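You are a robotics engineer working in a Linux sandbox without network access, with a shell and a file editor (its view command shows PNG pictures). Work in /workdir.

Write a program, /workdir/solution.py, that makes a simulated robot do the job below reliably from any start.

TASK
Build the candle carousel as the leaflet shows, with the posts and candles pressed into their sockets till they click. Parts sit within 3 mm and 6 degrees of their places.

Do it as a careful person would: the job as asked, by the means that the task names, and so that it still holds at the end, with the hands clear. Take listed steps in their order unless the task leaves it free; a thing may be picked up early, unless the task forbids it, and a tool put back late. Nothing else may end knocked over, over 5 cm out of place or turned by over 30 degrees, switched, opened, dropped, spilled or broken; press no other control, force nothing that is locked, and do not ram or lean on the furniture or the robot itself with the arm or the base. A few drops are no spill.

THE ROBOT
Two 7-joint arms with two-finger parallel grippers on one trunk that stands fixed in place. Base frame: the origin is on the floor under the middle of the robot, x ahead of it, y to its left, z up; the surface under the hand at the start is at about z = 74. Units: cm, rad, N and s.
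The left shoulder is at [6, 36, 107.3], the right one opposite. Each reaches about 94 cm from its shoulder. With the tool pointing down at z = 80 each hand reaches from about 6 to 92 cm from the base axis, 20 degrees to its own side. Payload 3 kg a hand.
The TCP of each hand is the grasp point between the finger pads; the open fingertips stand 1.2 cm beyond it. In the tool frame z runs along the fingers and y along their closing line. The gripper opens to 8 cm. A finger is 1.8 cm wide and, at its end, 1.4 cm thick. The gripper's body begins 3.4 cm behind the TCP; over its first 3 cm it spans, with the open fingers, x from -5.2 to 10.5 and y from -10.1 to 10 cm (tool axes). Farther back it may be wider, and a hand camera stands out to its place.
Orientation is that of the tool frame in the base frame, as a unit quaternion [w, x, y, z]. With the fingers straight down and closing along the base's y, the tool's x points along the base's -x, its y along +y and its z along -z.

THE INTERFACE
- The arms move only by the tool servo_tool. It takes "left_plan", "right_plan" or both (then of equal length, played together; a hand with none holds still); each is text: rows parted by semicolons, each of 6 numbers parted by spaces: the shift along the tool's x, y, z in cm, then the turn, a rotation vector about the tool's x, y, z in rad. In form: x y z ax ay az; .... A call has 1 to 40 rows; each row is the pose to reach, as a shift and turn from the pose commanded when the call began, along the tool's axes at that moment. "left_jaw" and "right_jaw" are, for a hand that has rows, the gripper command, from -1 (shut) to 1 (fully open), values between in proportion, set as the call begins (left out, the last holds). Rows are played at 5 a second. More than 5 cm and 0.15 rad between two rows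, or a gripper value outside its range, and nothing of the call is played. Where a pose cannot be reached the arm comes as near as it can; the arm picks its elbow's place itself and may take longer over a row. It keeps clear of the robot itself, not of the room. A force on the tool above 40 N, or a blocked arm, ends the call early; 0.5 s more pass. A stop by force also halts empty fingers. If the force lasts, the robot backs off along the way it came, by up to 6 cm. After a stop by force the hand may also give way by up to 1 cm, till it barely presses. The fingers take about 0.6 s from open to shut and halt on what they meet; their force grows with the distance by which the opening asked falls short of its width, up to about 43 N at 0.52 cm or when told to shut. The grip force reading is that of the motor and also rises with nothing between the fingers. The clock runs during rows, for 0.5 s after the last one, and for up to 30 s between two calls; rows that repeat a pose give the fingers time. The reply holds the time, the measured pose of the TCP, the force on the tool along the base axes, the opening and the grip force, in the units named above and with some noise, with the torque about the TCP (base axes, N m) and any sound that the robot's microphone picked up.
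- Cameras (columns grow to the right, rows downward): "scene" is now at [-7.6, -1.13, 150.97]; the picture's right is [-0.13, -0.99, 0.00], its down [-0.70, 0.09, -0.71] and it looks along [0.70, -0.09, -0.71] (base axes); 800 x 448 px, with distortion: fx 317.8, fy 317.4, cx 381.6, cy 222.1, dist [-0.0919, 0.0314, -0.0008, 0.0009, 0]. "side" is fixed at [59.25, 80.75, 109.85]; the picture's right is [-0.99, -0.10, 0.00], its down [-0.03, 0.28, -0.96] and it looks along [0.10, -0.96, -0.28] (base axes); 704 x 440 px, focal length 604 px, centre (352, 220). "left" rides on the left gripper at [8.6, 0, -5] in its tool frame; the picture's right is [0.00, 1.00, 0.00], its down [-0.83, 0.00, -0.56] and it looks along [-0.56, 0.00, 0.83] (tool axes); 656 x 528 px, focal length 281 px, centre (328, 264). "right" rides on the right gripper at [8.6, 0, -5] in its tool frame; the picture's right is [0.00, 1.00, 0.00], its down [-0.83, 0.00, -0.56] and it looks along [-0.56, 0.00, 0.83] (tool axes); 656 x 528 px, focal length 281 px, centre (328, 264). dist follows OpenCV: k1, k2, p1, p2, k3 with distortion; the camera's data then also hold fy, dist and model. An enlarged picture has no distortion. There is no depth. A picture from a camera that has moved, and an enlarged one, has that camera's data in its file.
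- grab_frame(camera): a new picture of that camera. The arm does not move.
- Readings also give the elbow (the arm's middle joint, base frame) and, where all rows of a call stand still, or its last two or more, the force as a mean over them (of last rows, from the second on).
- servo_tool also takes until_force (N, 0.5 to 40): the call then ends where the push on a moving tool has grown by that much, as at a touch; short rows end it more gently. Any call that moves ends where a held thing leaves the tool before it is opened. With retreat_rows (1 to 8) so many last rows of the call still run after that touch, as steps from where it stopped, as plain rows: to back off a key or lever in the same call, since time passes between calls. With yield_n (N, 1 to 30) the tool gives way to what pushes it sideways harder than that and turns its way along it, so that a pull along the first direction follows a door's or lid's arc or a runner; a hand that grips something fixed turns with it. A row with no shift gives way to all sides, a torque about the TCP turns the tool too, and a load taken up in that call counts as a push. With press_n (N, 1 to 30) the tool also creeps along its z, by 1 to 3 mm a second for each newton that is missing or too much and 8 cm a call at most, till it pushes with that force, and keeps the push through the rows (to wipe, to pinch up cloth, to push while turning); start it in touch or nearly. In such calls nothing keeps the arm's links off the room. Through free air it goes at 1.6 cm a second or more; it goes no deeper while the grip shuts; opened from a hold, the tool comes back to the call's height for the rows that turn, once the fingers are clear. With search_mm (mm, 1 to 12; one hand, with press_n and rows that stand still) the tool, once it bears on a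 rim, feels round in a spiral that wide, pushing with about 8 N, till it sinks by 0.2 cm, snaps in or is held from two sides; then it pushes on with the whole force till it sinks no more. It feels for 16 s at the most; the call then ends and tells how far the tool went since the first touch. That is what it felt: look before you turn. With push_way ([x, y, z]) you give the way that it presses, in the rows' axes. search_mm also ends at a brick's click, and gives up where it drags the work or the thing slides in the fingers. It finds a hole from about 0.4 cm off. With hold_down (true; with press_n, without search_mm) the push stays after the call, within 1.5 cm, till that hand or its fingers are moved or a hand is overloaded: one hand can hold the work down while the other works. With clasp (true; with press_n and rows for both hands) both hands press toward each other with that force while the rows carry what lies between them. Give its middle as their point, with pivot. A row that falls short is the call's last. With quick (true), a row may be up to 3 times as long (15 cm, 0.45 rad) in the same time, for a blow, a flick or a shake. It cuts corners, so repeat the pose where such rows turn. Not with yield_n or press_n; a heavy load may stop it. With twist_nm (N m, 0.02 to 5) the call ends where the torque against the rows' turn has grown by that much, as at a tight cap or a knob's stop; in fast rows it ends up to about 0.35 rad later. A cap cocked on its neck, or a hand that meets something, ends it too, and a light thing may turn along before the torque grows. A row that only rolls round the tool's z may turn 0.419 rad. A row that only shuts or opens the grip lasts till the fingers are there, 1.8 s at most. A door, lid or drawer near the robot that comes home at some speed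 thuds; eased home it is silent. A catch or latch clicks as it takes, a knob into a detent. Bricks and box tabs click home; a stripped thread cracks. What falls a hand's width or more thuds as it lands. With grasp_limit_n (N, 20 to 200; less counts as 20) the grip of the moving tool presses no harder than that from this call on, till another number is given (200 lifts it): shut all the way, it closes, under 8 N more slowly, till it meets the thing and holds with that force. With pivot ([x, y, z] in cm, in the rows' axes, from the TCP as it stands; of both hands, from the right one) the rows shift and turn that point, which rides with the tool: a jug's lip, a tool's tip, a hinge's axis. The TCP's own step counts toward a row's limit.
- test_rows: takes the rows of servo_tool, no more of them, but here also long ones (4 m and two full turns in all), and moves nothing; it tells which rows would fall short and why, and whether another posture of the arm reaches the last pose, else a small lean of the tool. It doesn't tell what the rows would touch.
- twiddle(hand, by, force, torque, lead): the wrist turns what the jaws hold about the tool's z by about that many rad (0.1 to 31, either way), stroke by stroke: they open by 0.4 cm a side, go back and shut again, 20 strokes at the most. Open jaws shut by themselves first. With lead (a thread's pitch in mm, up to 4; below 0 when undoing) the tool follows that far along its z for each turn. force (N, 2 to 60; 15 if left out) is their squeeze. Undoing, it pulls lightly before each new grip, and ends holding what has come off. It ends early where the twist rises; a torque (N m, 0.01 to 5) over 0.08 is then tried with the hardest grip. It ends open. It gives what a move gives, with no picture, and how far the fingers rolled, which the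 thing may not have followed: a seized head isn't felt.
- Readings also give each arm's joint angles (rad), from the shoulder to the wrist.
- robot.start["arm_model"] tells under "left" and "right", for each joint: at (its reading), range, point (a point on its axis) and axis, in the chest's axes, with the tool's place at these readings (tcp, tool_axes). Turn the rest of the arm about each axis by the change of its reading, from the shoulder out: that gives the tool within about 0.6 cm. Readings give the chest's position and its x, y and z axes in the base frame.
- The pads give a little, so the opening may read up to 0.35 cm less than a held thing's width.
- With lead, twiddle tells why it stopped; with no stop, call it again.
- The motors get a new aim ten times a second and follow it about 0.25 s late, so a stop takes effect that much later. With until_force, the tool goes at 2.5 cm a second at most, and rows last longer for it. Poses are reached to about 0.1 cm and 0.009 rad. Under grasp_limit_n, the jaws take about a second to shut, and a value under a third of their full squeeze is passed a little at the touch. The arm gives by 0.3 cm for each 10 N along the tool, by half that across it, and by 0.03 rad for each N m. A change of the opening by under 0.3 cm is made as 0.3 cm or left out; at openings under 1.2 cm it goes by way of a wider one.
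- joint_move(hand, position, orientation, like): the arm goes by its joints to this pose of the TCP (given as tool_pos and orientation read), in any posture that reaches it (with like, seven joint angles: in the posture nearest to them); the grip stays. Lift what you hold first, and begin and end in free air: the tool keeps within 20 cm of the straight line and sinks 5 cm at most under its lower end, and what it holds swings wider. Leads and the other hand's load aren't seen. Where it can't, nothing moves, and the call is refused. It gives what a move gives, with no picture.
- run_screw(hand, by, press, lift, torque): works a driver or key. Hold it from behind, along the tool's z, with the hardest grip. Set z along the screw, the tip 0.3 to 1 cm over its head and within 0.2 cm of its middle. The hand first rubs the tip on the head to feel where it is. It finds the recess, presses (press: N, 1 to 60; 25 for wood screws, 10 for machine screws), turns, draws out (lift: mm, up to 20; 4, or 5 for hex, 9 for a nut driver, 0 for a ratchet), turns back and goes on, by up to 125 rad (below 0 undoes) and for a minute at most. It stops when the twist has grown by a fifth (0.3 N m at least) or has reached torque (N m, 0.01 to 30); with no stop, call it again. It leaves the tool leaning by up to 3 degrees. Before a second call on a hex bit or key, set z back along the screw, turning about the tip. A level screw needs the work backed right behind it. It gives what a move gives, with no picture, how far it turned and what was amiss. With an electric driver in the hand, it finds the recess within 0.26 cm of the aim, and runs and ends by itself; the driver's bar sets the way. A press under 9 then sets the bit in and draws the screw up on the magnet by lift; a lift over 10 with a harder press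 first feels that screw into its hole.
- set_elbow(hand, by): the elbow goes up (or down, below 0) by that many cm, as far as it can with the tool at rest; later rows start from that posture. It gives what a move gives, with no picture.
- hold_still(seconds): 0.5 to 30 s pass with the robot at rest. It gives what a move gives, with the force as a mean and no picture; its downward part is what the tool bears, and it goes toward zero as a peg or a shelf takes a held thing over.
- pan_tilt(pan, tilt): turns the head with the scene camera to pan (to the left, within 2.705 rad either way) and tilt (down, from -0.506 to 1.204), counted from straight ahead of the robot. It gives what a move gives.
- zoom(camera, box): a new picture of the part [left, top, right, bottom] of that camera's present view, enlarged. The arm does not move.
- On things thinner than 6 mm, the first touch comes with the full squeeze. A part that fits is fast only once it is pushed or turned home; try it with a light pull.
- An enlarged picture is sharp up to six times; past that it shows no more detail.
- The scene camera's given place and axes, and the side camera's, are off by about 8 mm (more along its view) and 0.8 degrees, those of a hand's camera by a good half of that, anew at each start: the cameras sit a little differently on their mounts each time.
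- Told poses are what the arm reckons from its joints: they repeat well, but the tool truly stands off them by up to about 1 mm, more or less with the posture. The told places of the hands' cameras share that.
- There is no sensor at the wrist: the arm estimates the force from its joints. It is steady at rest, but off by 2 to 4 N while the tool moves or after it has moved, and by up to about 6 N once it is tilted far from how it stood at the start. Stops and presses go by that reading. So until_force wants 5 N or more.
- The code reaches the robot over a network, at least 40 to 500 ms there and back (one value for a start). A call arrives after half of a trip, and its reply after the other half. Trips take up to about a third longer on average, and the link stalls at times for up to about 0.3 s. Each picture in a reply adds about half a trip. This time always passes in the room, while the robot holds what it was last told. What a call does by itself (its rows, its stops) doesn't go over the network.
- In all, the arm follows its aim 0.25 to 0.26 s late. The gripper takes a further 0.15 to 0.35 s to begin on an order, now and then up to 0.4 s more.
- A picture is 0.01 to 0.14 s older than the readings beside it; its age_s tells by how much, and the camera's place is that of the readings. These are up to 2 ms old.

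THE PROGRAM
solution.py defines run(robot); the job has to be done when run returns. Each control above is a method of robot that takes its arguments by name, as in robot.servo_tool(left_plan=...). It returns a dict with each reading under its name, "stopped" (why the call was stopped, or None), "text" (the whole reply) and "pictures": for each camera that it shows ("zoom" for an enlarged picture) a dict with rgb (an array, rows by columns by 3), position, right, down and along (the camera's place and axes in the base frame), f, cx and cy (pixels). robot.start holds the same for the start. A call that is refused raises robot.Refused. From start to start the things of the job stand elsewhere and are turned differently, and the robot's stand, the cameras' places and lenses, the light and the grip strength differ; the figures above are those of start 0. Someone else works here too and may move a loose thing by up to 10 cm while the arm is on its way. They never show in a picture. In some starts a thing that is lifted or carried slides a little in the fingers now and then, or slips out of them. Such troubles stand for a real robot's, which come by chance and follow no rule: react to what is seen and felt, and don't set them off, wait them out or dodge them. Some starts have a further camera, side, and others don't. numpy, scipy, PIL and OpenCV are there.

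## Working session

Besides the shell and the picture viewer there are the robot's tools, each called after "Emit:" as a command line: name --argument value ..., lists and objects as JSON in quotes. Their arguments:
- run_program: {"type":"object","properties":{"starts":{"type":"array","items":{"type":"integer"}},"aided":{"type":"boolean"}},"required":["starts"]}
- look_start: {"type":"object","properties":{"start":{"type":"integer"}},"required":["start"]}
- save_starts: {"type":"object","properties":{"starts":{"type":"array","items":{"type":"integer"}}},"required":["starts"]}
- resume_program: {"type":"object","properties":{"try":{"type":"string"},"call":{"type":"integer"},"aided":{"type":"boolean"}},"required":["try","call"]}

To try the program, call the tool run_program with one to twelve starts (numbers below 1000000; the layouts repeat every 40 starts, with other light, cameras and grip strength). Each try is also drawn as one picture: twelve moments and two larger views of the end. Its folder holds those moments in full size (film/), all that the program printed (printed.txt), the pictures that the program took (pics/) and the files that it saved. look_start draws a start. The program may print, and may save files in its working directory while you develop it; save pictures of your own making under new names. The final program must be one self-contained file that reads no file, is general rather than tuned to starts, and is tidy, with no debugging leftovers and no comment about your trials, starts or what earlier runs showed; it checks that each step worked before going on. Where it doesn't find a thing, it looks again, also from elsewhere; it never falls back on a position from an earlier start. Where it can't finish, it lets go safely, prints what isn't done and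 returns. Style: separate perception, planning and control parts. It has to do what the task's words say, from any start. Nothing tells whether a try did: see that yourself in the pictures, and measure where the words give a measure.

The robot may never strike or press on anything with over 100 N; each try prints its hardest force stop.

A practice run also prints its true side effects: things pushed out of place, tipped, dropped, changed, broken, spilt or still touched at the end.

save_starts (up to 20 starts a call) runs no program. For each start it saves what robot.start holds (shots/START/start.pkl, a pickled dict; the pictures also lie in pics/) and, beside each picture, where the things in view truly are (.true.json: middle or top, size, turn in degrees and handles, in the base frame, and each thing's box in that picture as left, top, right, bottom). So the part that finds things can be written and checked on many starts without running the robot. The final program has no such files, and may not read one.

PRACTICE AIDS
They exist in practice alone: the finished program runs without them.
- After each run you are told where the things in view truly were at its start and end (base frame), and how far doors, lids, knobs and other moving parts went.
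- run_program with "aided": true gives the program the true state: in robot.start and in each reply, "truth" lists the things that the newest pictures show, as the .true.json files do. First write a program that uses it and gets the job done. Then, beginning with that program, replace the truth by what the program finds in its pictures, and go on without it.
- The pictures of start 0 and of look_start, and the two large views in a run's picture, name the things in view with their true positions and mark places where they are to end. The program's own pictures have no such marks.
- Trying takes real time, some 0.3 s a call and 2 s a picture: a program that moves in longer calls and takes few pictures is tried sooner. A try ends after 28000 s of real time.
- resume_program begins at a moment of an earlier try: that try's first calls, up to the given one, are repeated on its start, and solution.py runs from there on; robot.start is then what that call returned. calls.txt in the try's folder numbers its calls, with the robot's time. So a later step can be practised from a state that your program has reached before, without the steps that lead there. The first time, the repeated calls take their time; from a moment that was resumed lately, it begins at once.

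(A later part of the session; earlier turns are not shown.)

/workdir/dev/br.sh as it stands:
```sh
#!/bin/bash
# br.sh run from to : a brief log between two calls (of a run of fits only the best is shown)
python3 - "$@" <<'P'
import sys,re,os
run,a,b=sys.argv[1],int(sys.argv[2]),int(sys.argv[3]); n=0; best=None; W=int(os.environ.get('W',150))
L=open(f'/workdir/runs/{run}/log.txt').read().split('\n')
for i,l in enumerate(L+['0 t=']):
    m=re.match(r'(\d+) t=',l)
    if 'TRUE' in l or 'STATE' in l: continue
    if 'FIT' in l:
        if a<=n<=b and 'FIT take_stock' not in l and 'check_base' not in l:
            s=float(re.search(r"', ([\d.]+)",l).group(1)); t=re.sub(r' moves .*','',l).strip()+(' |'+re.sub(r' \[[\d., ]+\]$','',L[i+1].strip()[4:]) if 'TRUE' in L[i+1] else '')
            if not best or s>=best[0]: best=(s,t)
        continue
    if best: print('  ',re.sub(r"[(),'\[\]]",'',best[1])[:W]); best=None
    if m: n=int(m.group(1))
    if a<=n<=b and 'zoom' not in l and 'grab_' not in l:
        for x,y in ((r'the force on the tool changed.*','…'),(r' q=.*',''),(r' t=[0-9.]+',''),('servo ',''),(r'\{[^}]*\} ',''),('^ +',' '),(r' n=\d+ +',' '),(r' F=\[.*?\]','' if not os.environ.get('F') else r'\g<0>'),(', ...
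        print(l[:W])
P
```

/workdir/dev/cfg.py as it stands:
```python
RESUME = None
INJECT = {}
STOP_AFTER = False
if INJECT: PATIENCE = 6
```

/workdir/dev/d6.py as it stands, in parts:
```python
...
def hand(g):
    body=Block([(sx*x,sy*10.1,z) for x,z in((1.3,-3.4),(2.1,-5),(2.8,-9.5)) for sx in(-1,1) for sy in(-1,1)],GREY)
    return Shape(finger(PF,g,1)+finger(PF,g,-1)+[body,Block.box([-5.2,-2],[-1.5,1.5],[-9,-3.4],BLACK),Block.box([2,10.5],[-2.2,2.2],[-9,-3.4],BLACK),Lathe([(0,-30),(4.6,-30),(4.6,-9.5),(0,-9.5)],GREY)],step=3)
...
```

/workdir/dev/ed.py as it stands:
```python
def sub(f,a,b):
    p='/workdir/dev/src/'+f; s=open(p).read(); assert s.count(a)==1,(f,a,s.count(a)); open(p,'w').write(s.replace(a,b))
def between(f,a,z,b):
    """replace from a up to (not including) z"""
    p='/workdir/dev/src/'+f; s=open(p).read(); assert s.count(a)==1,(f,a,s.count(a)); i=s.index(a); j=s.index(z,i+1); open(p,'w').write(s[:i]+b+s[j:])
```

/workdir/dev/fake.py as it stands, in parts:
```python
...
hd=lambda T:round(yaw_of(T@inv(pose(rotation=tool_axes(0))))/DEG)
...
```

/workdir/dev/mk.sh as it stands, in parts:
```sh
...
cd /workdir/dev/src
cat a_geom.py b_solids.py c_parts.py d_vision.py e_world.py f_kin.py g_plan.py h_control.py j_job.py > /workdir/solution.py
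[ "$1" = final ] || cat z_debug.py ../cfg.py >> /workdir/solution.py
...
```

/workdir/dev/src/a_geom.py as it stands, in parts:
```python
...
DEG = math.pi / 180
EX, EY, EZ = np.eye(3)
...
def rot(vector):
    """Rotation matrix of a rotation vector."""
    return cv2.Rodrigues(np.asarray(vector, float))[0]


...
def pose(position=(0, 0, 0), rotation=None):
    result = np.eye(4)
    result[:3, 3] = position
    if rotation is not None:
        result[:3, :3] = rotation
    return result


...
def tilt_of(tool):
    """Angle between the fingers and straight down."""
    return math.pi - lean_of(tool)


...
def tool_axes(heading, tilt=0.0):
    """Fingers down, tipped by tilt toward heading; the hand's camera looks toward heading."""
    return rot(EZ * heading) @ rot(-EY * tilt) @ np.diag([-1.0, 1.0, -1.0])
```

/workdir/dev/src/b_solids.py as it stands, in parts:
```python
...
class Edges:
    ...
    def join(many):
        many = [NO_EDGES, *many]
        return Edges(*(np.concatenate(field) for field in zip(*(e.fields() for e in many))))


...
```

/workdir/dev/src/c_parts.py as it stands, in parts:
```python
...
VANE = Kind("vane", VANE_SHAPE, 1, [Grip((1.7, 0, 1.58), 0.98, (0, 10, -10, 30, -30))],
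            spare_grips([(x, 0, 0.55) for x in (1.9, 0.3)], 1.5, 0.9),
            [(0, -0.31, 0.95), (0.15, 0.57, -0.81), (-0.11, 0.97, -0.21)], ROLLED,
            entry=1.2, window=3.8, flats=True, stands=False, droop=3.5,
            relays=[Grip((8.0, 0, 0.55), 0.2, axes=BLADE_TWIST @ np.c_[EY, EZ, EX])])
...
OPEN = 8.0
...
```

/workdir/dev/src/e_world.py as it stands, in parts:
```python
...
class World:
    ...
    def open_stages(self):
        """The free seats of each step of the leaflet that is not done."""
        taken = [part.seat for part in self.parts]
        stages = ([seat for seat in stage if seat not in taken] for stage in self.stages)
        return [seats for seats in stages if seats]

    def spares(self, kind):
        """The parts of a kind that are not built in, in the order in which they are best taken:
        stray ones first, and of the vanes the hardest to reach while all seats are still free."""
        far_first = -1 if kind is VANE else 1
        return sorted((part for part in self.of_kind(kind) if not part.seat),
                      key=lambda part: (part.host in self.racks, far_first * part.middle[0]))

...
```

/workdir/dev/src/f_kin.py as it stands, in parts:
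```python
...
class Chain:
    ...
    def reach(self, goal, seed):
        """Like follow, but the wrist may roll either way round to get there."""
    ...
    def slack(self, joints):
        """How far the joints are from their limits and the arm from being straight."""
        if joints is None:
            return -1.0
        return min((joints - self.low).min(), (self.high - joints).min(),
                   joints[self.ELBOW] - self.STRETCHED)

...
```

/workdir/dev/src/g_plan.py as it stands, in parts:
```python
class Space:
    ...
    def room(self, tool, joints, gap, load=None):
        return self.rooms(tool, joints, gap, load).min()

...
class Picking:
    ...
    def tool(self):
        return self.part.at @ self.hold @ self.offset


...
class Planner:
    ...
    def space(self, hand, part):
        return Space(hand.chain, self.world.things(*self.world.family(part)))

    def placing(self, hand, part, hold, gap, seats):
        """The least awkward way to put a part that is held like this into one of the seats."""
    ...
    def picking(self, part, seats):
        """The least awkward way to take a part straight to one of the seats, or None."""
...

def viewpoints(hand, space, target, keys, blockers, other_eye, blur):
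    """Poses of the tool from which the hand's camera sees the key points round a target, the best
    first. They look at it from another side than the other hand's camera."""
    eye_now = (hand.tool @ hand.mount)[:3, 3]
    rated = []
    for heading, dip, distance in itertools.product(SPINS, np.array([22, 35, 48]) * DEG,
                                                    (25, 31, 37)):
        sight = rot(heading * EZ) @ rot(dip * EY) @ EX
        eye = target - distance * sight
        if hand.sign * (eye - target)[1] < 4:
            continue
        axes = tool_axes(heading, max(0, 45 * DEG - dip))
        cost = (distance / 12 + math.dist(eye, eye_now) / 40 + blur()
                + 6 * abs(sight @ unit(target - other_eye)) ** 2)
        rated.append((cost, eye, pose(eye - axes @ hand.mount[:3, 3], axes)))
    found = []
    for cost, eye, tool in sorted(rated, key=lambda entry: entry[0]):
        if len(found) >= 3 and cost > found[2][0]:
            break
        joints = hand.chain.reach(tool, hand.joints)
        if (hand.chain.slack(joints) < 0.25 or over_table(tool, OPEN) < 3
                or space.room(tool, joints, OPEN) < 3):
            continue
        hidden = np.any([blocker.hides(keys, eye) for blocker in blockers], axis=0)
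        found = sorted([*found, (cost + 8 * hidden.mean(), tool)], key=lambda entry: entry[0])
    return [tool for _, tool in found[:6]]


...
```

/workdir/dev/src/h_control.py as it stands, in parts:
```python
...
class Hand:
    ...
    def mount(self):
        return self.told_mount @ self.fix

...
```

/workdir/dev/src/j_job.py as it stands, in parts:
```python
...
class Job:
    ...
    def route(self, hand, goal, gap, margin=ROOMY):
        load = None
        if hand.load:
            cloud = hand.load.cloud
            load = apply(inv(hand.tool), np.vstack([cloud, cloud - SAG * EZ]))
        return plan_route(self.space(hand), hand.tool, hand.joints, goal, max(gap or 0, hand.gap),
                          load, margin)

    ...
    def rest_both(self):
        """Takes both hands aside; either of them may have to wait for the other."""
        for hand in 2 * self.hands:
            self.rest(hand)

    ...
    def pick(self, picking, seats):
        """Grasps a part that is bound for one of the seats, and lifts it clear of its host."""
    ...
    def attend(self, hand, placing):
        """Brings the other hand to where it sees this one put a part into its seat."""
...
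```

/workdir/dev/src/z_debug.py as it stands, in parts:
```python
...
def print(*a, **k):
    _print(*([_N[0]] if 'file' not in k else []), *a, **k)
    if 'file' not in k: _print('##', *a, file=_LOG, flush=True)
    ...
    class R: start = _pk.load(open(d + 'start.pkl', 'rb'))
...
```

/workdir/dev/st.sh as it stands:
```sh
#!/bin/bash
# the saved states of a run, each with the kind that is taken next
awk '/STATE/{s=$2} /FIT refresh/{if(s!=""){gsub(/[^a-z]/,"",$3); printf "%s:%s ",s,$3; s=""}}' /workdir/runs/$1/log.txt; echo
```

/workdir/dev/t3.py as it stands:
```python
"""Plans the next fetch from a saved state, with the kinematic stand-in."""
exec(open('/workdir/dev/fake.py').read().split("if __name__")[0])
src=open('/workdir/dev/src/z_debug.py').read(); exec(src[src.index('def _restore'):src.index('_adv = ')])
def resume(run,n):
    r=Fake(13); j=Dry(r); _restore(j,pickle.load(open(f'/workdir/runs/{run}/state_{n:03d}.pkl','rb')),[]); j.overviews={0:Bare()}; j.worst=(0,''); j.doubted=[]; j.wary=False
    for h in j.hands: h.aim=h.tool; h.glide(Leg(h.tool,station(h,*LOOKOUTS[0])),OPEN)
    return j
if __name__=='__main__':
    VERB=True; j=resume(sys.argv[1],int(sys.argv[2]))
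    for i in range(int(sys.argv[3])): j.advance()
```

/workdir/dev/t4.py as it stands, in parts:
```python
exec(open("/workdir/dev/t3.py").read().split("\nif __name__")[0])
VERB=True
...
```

```bash
cd /workdir/dev; grep -E "^(3[6-9][0-9]|40[0-9]|41[0-5]|43[0-9]) t=[0-9]|^##" ../runs/037_start130/log.txt | grep -E "left|##" | sed -E 's/ t=[0-9.]+//; s/F=\[[^]]*\]//; s/\{[^}]*\}//; s/servo //' | cut -c1-150 | head -36; ./st.sh 037_start130 | tr ' ' '\n' | tail -14 | tr '\n' ' '; cat src/f_kin.py | sed -n 1,70p
```

```text
360 left set_gap<grasp<take_hold n=4  p=[89.06, 12.35, 93.38]  gap=1.3 q=[ 0.2  1.   0.2  1.  -0.   0.7 -0.3]
361 left set_gap<ease<pick n=4  p=[89.08, 12.35, 93.38]  gap=1.31 q=[ 0.2  1.   0.2  1.  -0.   0.7 -0.3]
362 left pick<fetch n=11  p=[89.12, 12.28, 98.81]  gap=1.31 q=[ 0.2  1.   0.2  1.  -0.   0.8 -0.3]
364 left travel<deliver<forward n=4  p=[89.1, 12.21, 109.31]  gap=1.31 q=[ 0.2  1.   0.2  0.7 -0.   1.  -0.3]
365 left travel<deliver<forward n=5  p=[77.53, 4.02, 112.15]  gap=1.31 q=[ 0.2  0.5  0.2  1.4 -0.   0.8 -0.2]
366 left travel<deliver<forward n=5  p=[65.8, -4.1, 112.17]  gap=1.31 q=[ 0.3  0.3  0.3  1.7 -0.   0.6 -0.2]
369 left line_up<deliver<forward n=5  p=[65.78, -3.93, 110.08]  gap=1.31 q=[ 0.3  0.3  0.3  1.8 -0.   0.6 -0.2]
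372 left line_up<deliver<forward n=1  p=[65.82, -4.11, 110.09]  gap=1.31 q=[ 0.3  0.3  0.3  1.8 -0.   0.6 -0.2]
373 left deliver<forward n=1  p=[65.8, -4.12, 109.71]  gap=1.31 q=[ 0.3  0.3  0.3  1.8 -0.   0.6 -0.2]
374 left lower<<genexpr><insert n=14  p=[65.83, -4.14, 107.67]  gap=1.31 q=[ 0.3  0.3  0.3  1.8 -0.   0.5 -0.2]
375 left lower<<genexpr><insert n=19  p=[65.79, -4.11, 98.41]  gap=1.31 q=[ 0.3  0.4  0.3  1.9 -0.1  0.3 -0.1]
376 left lower<<genexpr><insert n=18  p=[65.85, -4.18, 96.48]  gap=1.31 q=[ 0.3  0.5  0.3  1.9 -0.1  0.3 -0.1]
377 left set_gap<release<withdraw n=4  p=[65.84, -4.18, 96.47]  gap=2.83 q=[ 0.3  0.5  0.3  1.9 -0.1  0.3 -0.1]
378 left withdraw<insert<deliver n=2  p=[65.81, -4.12, 102.42]  gap=2.83 q=[ 0.3  0.4  0.3  1.9 -0.   0.4 -0.1]
381 left watch<attend<fetch n=10  p=[65.92, 18.15, 112.89]  gap=7.99 q=[-0.1  0.2  0.4  1.7  0.1  1.2 -1.3]
389 left rest<rest_both<attend n=17  p=[60.02, 45.97, 103.95]  gap=7.99 q=[-0.3  0.   0.1  2.1 -0.   1.  -0.2]
## the left hand finds no place to look from
395 left travel<take_stock n=10  p=[62.97, 17.98, 106.05]  gap=7.99 q=[-0.   0.2  0.3  1.9 -0.1  1.1  0.1]
397 left rest<rest_both<attend n=10  p=[59.95, 46.02, 103.95]  gap=7.99 q=[-0.3  0.   0.1  2.1  0.   1.  -0.2]
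## the left hand finds no place to look from
400 left travel<take_stock n=10  p=[63.02, 17.95, 105.94]  gap=7.99 q=[ 0.   0.2  0.3  1.9 -0.1  1.1  0.1]
402 left rest<rest_both<attend n=10  p=[60.0, 45.99, 103.92]  gap=7.99 q=[-0.3  0.   0.1  2.1  0.   1.  -0.2]
## the left hand finds no place to look from
405 left travel<take_stock n=10  p=[62.98, 18.01, 105.98]  gap=7.99 q=[-0.1  0.2  0.4  1.9 -0.1  1.1  0.1]
407 left rest<rest_both<attend n=10  p=[59.94, 46.03, 103.96]  gap=7.99 q=[-0.3  0.   0.1  2.1  0.   1.  -0.2]
## the left hand finds no place to look from
410 left travel<take_stock n=10  p=[63.05, 17.92, 105.94]  gap=7.99 q=[-0.   0.2  0.3  1.9 -0.1  1.1  0.1]
412 left watch<attend<deliver n=18  p=[73.14, 16.91, 107.78]  gap=7.99 q=[-0.3  0.6  0.6  1.4  0.1  1.3 -1.6]
431 left travel<inspect n=6  p=[61.98, 25.97, 97.93]  gap=7.99 q=[-0.4  0.2  0.6  2.2  0.3  0.8 -1.5]
435 left rest<rest_both<attend n=16  p=[60.02, 46.03, 103.89]  gap=7.99 q=[-0.5  0.   0.3  2.1 -0.   1.  -0.2]
## the left hand finds no place to look from
437 left travel<take_stock n=10  p=[63.03, 17.95, 105.94]  gap=7.99 q=[-0.2  0.2  0.5  1.9 -0.1  1.1  0.2]
## the left hand finds no place to look from
## the left hand finds no place to look from
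## the left hand finds no place to look from
## the left hand finds no place to look from
167:post 200:candle 231:candle 260:candle 292:candle 323:crossbar 354:spindle 380:vane 444:vane 516:vane 548:vane 578:vane 602:vane  # ======================================================================================
# Planning
# ======================================================================================

class Chain:
    """The joints of one arm."""
    PITCH, SWIVEL, ELBOW, ROLL = 1, 2, 3, 6
    STRETCHED = 0.47    # the elbow's reading when the arm is straight
    READY = np.array([0.1, 0.13, 0.08, 1.9, 0.0, 1.1, 0.2])    # fingers down, well in reach

    def __init__(self, model, chest):
        self.zero = np.array(model["at"])
        self.low, self.high = np.array(model["range"]).T
        # An upper arm that leans far back or swivels far tends to flip over at the shoulder.
        self.low[self.PITCH], self.low[self.SWIVEL], self.high[self.SWIVEL] = -0.4, -1.6, 1.6
        self.points = apply(chest, model["point"])
        self.axes = unit(model["axis"]) @ chest[:3, :3].T
        self.tool = chest @ pose(model["tcp"], np.array(model["tool_axes"]).T)
        self.roll_sign = np.sign(self.axes[self.ROLL] @ self.tool[:3, 2])

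    def forward(self, joints):
        """The tool's pose, and a point and the direction of each joint's axis."""
        turn, shift = np.eye(3), np.zeros(3)
        points, axes = np.empty((7, 3)), np.empty((7, 3))
        for i, change in enumerate(joints - self.zero):
            points[i], axes[i] = turn @ self.points[i] + shift, turn @ self.axes[i]
            turn = turn @ rot(self.axes[i] * change)
            shift = points[i] - turn @ self.points[i]
        return pose(shift, turn) @ self.tool, points, axes

    def follow(self, goal, seed):
        """Joint angles near the seed that reach the goal, whatever the limits; None if too far."""
        joints = np.array(seed, float)
        for _ in range(20):
            tool, points, axes = self.forward(joints)
            error = np.r_[(goal[:3, 3] - tool[:3, 3]) / 30,
                          cv2.Rodrigues(goal[:3, :3] @ tool[:3, :3].T)[0].ravel()]
            if np.linalg.norm(error) < 1e-3:
                return joints
            jacobian = np.vstack([np.cross(axes, tool[:3, 3] - points).T / 30, axes.T])
            step = jacobian.T @ np.linalg.solve(jacobian @ jacobian.T + 1e-4 * np.eye(6), error)
            joints += step * min(1, 0.5 / np.abs(step).max())
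            joints[self.ELBOW] = max(joints[self.ELBOW], self.STRETCHED + 0.02)
        return None

    def reach(self, goal, seed):
        """Like follow, but the wrist may roll either way round to get there."""
        seed = np.array(seed, float)
        seed[self.ROLL] += self.roll_sign * yaw_of(inv(self.forward(seed)[0]) @ goal)
        joints = self.follow(goal, seed)
        if joints is not None:
            middle = (self.low[self.ROLL] + self.high[self.ROLL]) / 2
            joints[self.ROLL] = middle + wrap(joints[self.ROLL] - middle)
        return joints

    def can_follow(self, leg, joints):
        """Whether the joints keep clear of their limits all along a leg."""
        for tool in leg.poses(6, 0.3):
            joints = self.follow(tool, joints)
            if self.slack(joints) < 0.2:
                return False
        return True

    def slack(self, joints):
        """How far the joints are from their limits and the arm from being straight."""
        if joints is None:
            return -1.0
        return min((joints - self.low).min(), (self.high - joints).min(),
                   joints[self.ELBOW] - self.STRETCHED)
```

```bash
cd /workdir/dev; W=150 ./br.sh 037_start130 380 392 | cut -c1-110; cat > t2.py <<'E'
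src=open('/workdir/dev/t3.py').read(); exec(src[:src.rindex("if __name__")])
VERB=True
j=resume('037_start130',380); L,R=j.hands; j.rest_both()
seats=j.world.open_stages()[0]; part=j.world.spares(VANE)[0]; pk=j.planner.picking(part,seats); print(pk.hand.side, pk.placing.tool[:3,3],hd(pk.placing.tool), tilt_of(pk.placing.tool)/DEG)
_vp=viewpoints
def viewpoints(hand,space,*a):
    r=_vp(hand,space,*a); print('viewpoints',[(np.round(t[:3,3]),hd(t),round(tilt_of(t)/DEG), j.route(hand,t,OPEN) is not None) for t in r]); return r
j.attend(pk.hand,pk.placing); j.pick(pk,seats); pl=j.planner.placing(R,part,R.hold,R.grip.opening,seats); print(pl.tool[:3,3],hd(pl.tool), tilt_of(pl.tool)/DEG)
j.attend(R,pl)
E
python3 t2.py
```

```text
   FIT fit spindle 0.9 65.87 -4.23 87.52 77.4 0.5 crossbar 0.91 65.79 -4.12 90.14 137.6 0.5 | spindle 66.0 -4.
 SEATED spindle [ 0.07  0.12  0.01 -0.  ] False
381 left watch<attend<fetch p=[65.92 18.15 112.89] gap=7.99
382 right travel<take_hold<pick p=[85.98 -31.93 85.17] gap=2.47
   FIT refresh vane 0.9 85.96 -28.78 77.61 89.7 3.5 | vane 86.0 -28.8 77.7 90.0 4
384 right take_hold<pick<fetch p=[85.96 -31.57 84.17] gap=2.47
385 right take_hold<pick<fetch p=[85.97 -31.62 79.13] gap=2.47
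 TEXT ["stopped in row 11 (right hand): …
386 right set_gap<grasp<take_hold p=[85.97 -31.61 79.14] gap=0.92
387 right set_gap<ease<pick p=[85.97 -31.61 79.14] gap=0.94
388 right pick<fetch p=[85.8 -31.53 81.38] gap=0.94
389 left rest<rest_both<attend p=[60.02 45.97 103.95] gap=7.99
390 right rest<rest_both<attend p=[85.77 -31.46 103.91] gap=0.94
391 right rest<rest_both<attend p=[72.94 -38.84 103.94] gap=0.94
392 right rest<rest_both<attend p=[60.07 -46.07 104.01] gap=0.94
## the left hand finds no place to look from
right [69.62 -3.13 96.54] 17 0.46373349553507504
viewpoints []
viewpoints []Traceback (most recent call last):
  File "/workdir/dev/t2.py", line 8, in <module>
    j.attend(pk.hand,pk.placing); j.pick(pk,seats); pl=j.planner.placing(R,part,R.hold,R.grip.opening,seats); print(pl.tool[:3,3],hd(pl.tool), tilt_of(pl.tool)/DEG)
    ~~~~~~~~^^^^^^^^^^^^^^^^^^^^
  File "j_job.py", line 363, in attend
Trouble: the left hand finds no place to look from
```

```bash
cd /workdir/dev; cat > t2.py <<'E'
src=open('/workdir/dev/t3.py').read(); exec(src[:src.rindex("if __name__")])
VERB=True
j=resume('037_start130',380); L,R=j.hands; j.rest_both()
seats=j.world.open_stages()[0]; part=j.world.spares(VANE)[0]; pk=j.planner.picking(part,seats)
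def viewpoints(hand,space,target,keys,blockers,other_eye,blur):
    for heading in np.arange(-165,-14,15)*DEG:
        row=[]
        for dip,distance in itertools.product(np.array([22,35,48])*DEG,(31,37,44,52)):
            sight = rot(heading * EZ) @ rot(dip * EY) @ EX; eye = target - distance * sight
            axes = tool_axes(heading, max(0, 45 * DEG - dip)); tool=pose(eye - axes @ hand.mount[:3, 3], axes)
            q=hand.chain.reach(tool,hand.joints); sl=hand.chain.slack(q)
            row.append('  s ' if sl<.25 else '%4.0f'%space.room(tool,q,OPEN))
        print('%5d'%round(heading/DEG),''.join(row))
    sys.exit()
j.attend(pk.hand,pk.placing)
E
python3 t2.py; grep -E "^(4[1-9][0-9]|5[0-9][0-9]) .*watch" ../runs/037_start130/log.txt | cut -c1-110 | sed -E 's/ t=[0-9.]+//; s/F=.*//; s/\{[^}]*\}//'
```

```text
 -165   s   s   s   s   s   s   s   s   s   s   s   s 
 -150   s   s   s   s   s   s   s   s   s   s   s   s 
 -135   s   s   s   s   s   s   s   s   s   s   s   s 
 -120   -2  s   s   s   -3  s   s   s   -4  s   s   s 
 -105   -3   3   4   4  -4   2   4  s   -4   0   4  s 
  -90   -4   2   4   4  -5   1   4   4  -5  -0   4   4
  -75   -3   3   4  s   -4   2   4   4  -8  -3   4   4
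  -60   -2  s   s   s   -5  -0  s   s  -10  -5   1   4
  -45   -1  s   s   s   -6  s   s   s  -11  -7  -1  s 
  -30   -2  s   s   s   -8  s   s   s  -14 -10  -3  s 
  -15   -4  s   s   s   -9  -9  s   s  -13 -12  -6  s 
412 servo left watch<attend<deliver n=18  p=[73.14, 16.91, 107.78] 
445 servo left watch<attend<fetch n=6  p=[66.06, 18.05, 112.95] 
466 servo left watch<attend<deliver n=13  p=[57.88, 19.84, 107.92] 
517 servo left watch<attend<fetch n=6  p=[65.86, 18.01, 112.96] 
525 servo left watch<attend<deliver n=4  p=[73.56, 19.04, 107.83] 
557 servo left watch<attend<deliver n=3  p=[71.34, 17.67, 112.79] 
579 servo left watch<attend<fetch n=4  p=[63.31, 18.88, 107.88] 
```

```bash
cd /workdir/dev; python3 - <<'E'
from ed import *
sub('g_plan.py','(25, 31, 37)):','(25, 31, 37, 44, 52)):')
E
nproc; (timeout 560 python3 fake.py 0 1 2 3 4 5 6 7 8 9 > /tmp/f1.txt 2>&1 &  timeout 560 python3 fake.py 10 11 12 13 14 15 16 17 18 19 > /tmp/f2.txt 2>&1; wait); cat /tmp/f1.txt /tmp/f2.txt | grep -v "is built"
```

```text
2
0 calls 311 rows 1832 minslack 0.17 swivel 0.87 worst (3.75, 'vane') site [65. -2.] 27s
1 calls 300 rows 1777 minslack 0.09 swivel 0.83 worst (3.67, 'vane') site [65. -2.] 25s
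2 calls 313 rows 1905 minslack 0.16 swivel 0.72 worst (3.73, 'vane') site [65. -2.] 28s
3 calls 314 rows 1949 minslack 0.17 swivel 0.93 worst (3.76, 'vane') site [65. -6.] 30s
4 calls 300 rows 1784 minslack 0.24 swivel 0.91 worst (3.67, 'vane') site [65. -2.] 25s
5 calls 313 rows 1836 minslack 0.16 swivel 0.80 worst (3.72, 'vane') site [65. -2.] 27s
6 calls 311 rows 1813 minslack 0.15 swivel 0.84 worst (3.73, 'vane') site [65. -2.] 27s
7 calls 308 rows 1794 minslack 0.07 swivel 0.99 worst (3.76, 'vane') site [65. -2.] 27s
8 calls 310 rows 1950 minslack 0.08 swivel 1.18 worst (3.72, 'vane') site [65. -2.] 27s
9 calls 312 rows 1909 minslack 0.15 swivel 0.76 worst (3.67, 'vane') site [65. -3.] 28s
10 calls 313 rows 1806 minslack 0.07 swivel 0.82 worst (3.74, 'vane') site [65. -5.] 29s
11 calls 310 rows 1925 minslack 0.16 swivel 0.91 worst (3.76, 'vane') site [65. -5.] 29s
12 calls 311 rows 1824 minslack 0.17 swivel 0.80 worst (3.73, 'vane') site [65. -2.] 28s
13 calls 312 rows 1852 minslack 0.08 swivel 0.89 worst (3.74, 'vane') site [65. -2.] 28s
14 calls 312 rows 1816 minslack 0.17 swivel 0.84 worst (3.74, 'vane') site [65. -2.] 28s
15 calls 315 rows 1837 minslack 0.13 swivel 0.98 worst (3.73, 'vane') site [65. -5.] 27s
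16 calls 304 rows 1817 minslack 0.24 swivel 1.00 worst (3.68, 'vane') site [65. -4.] 26s
17 calls 310 rows 1894 minslack 0.10 swivel 0.82 worst (3.67, 'vane') site [65. -2.] 29s
18 calls 303 rows 1859 minslack 0.02 swivel 1.07 worst (3.67, 'vane') site [65. -2.] 26s
19 calls 303 rows 1797 minslack 0.04 swivel 1.16 worst (3.69, 'vane') site [65. -4.] 26s
```

```bash
cd /workdir; ls; ls dev dev/src; wc -l dev/src/*; cat dev/mk.sh dev/cfg.sh; awk 'length>100 {print FILENAME": "FNR}' dev/src/*.py
```

```text
__pycache__
dev
pics
runs
shots
solution.py
start0
view
dev:
br.sh
cfg.py
cfg.sh
col.py
d1.py
d2.py
d3.py
d4.py
d5.py
d6.py
dims.py
e1.py
e2.py
e3.py
e4.py
ed.py
fake.py
fix0.pkl
lg.sh
lib0.py
lib1.py
m.py
mk.sh
mont.py
off.py
sol_013.py
src
src_014
st.sh
sum.py
t1.py
t2.py
t3.py
t4.py
t5.py
t6.py
t7.py

dev/src:
a_geom.py
b_solids.py
c_parts.py
d_vision.py
e_world.py
f_kin.py
g_plan.py
h_control.py
j_job.py
z_debug.py
   100 dev/src/a_geom.py
   218 dev/src/b_solids.py
   215 dev/src/c_parts.py
   382 dev/src/d_vision.py
   420 dev/src/e_world.py
   105 dev/src/f_kin.py
   480 dev/src/g_plan.py
   205 dev/src/h_control.py
   513 dev/src/j_job.py
   191 dev/src/z_debug.py
  2829 total
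#!/bin/bash
cd /workdir/dev/src
cat a_geom.py b_solids.py c_parts.py d_vision.py e_world.py f_kin.py g_plan.py h_control.py j_job.py > /workdir/solution.py
[ "$1" = final ] || cat z_debug.py ../cfg.py >> /workdir/solution.py
python3 -m py_compile /workdir/solution.py && wc -l /workdir/solution.py
#!/bin/bash
# cfg.sh run call "inject dict" : build for a resumed try;  cfg.sh - - "inject" : a whole try
if [ "$1" = - ]; then R=None; S=False; else R="('$1', $2)"; S=${4:-True}; fi
printf "RESUME = $R\nINJECT = ${3:-{\}}\nSTOP_AFTER = $S\nif INJECT: PATIENCE = 6\n" > /workdir/dev/cfg.py; /workdir/dev/mk.sh
dev/src/g_plan.py: 262
dev/src/g_plan.py: 269
dev/src/z_debug.py: 24
dev/src/z_debug.py: 26
dev/src/z_debug.py: 29
dev/src/z_debug.py: 30
dev/src/z_debug.py: 31
dev/src/z_debug.py: 42
dev/src/z_debug.py: 48
dev/src/z_debug.py: 49
dev/src/z_debug.py: 50
dev/src/z_debug.py: 52
dev/src/z_debug.py: 56
dev/src/z_debug.py: 57
dev/src/z_debug.py: 61
dev/src/z_debug.py: 64
dev/src/z_debug.py: 68
dev/src/z_debug.py: 81
dev/src/z_debug.py: 87
dev/src/z_debug.py: 88
dev/src/z_debug.py: 89
dev/src/z_debug.py: 90
dev/src/z_debug.py: 92
dev/src/z_debug.py: 94
dev/src/z_debug.py: 97
dev/src/z_debug.py: 105
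dev/src/z_debug.py: 108
dev/src/z_debug.py: 111
dev/src/z_debug.py: 123
dev/src/z_debug.py: 141
dev/src/z_debug.py: 151
dev/src/z_debug.py: 152
dev/src/z_debug.py: 161
dev/src/z_debug.py: 172
dev/src/z_debug.py: 173
dev/src/z_debug.py: 176
dev/src/z_debug.py: 178
dev/src/z_debug.py: 179
dev/src/z_debug.py: 187
dev/src/z_debug.py: 188
dev/src/z_debug.py: 189
```

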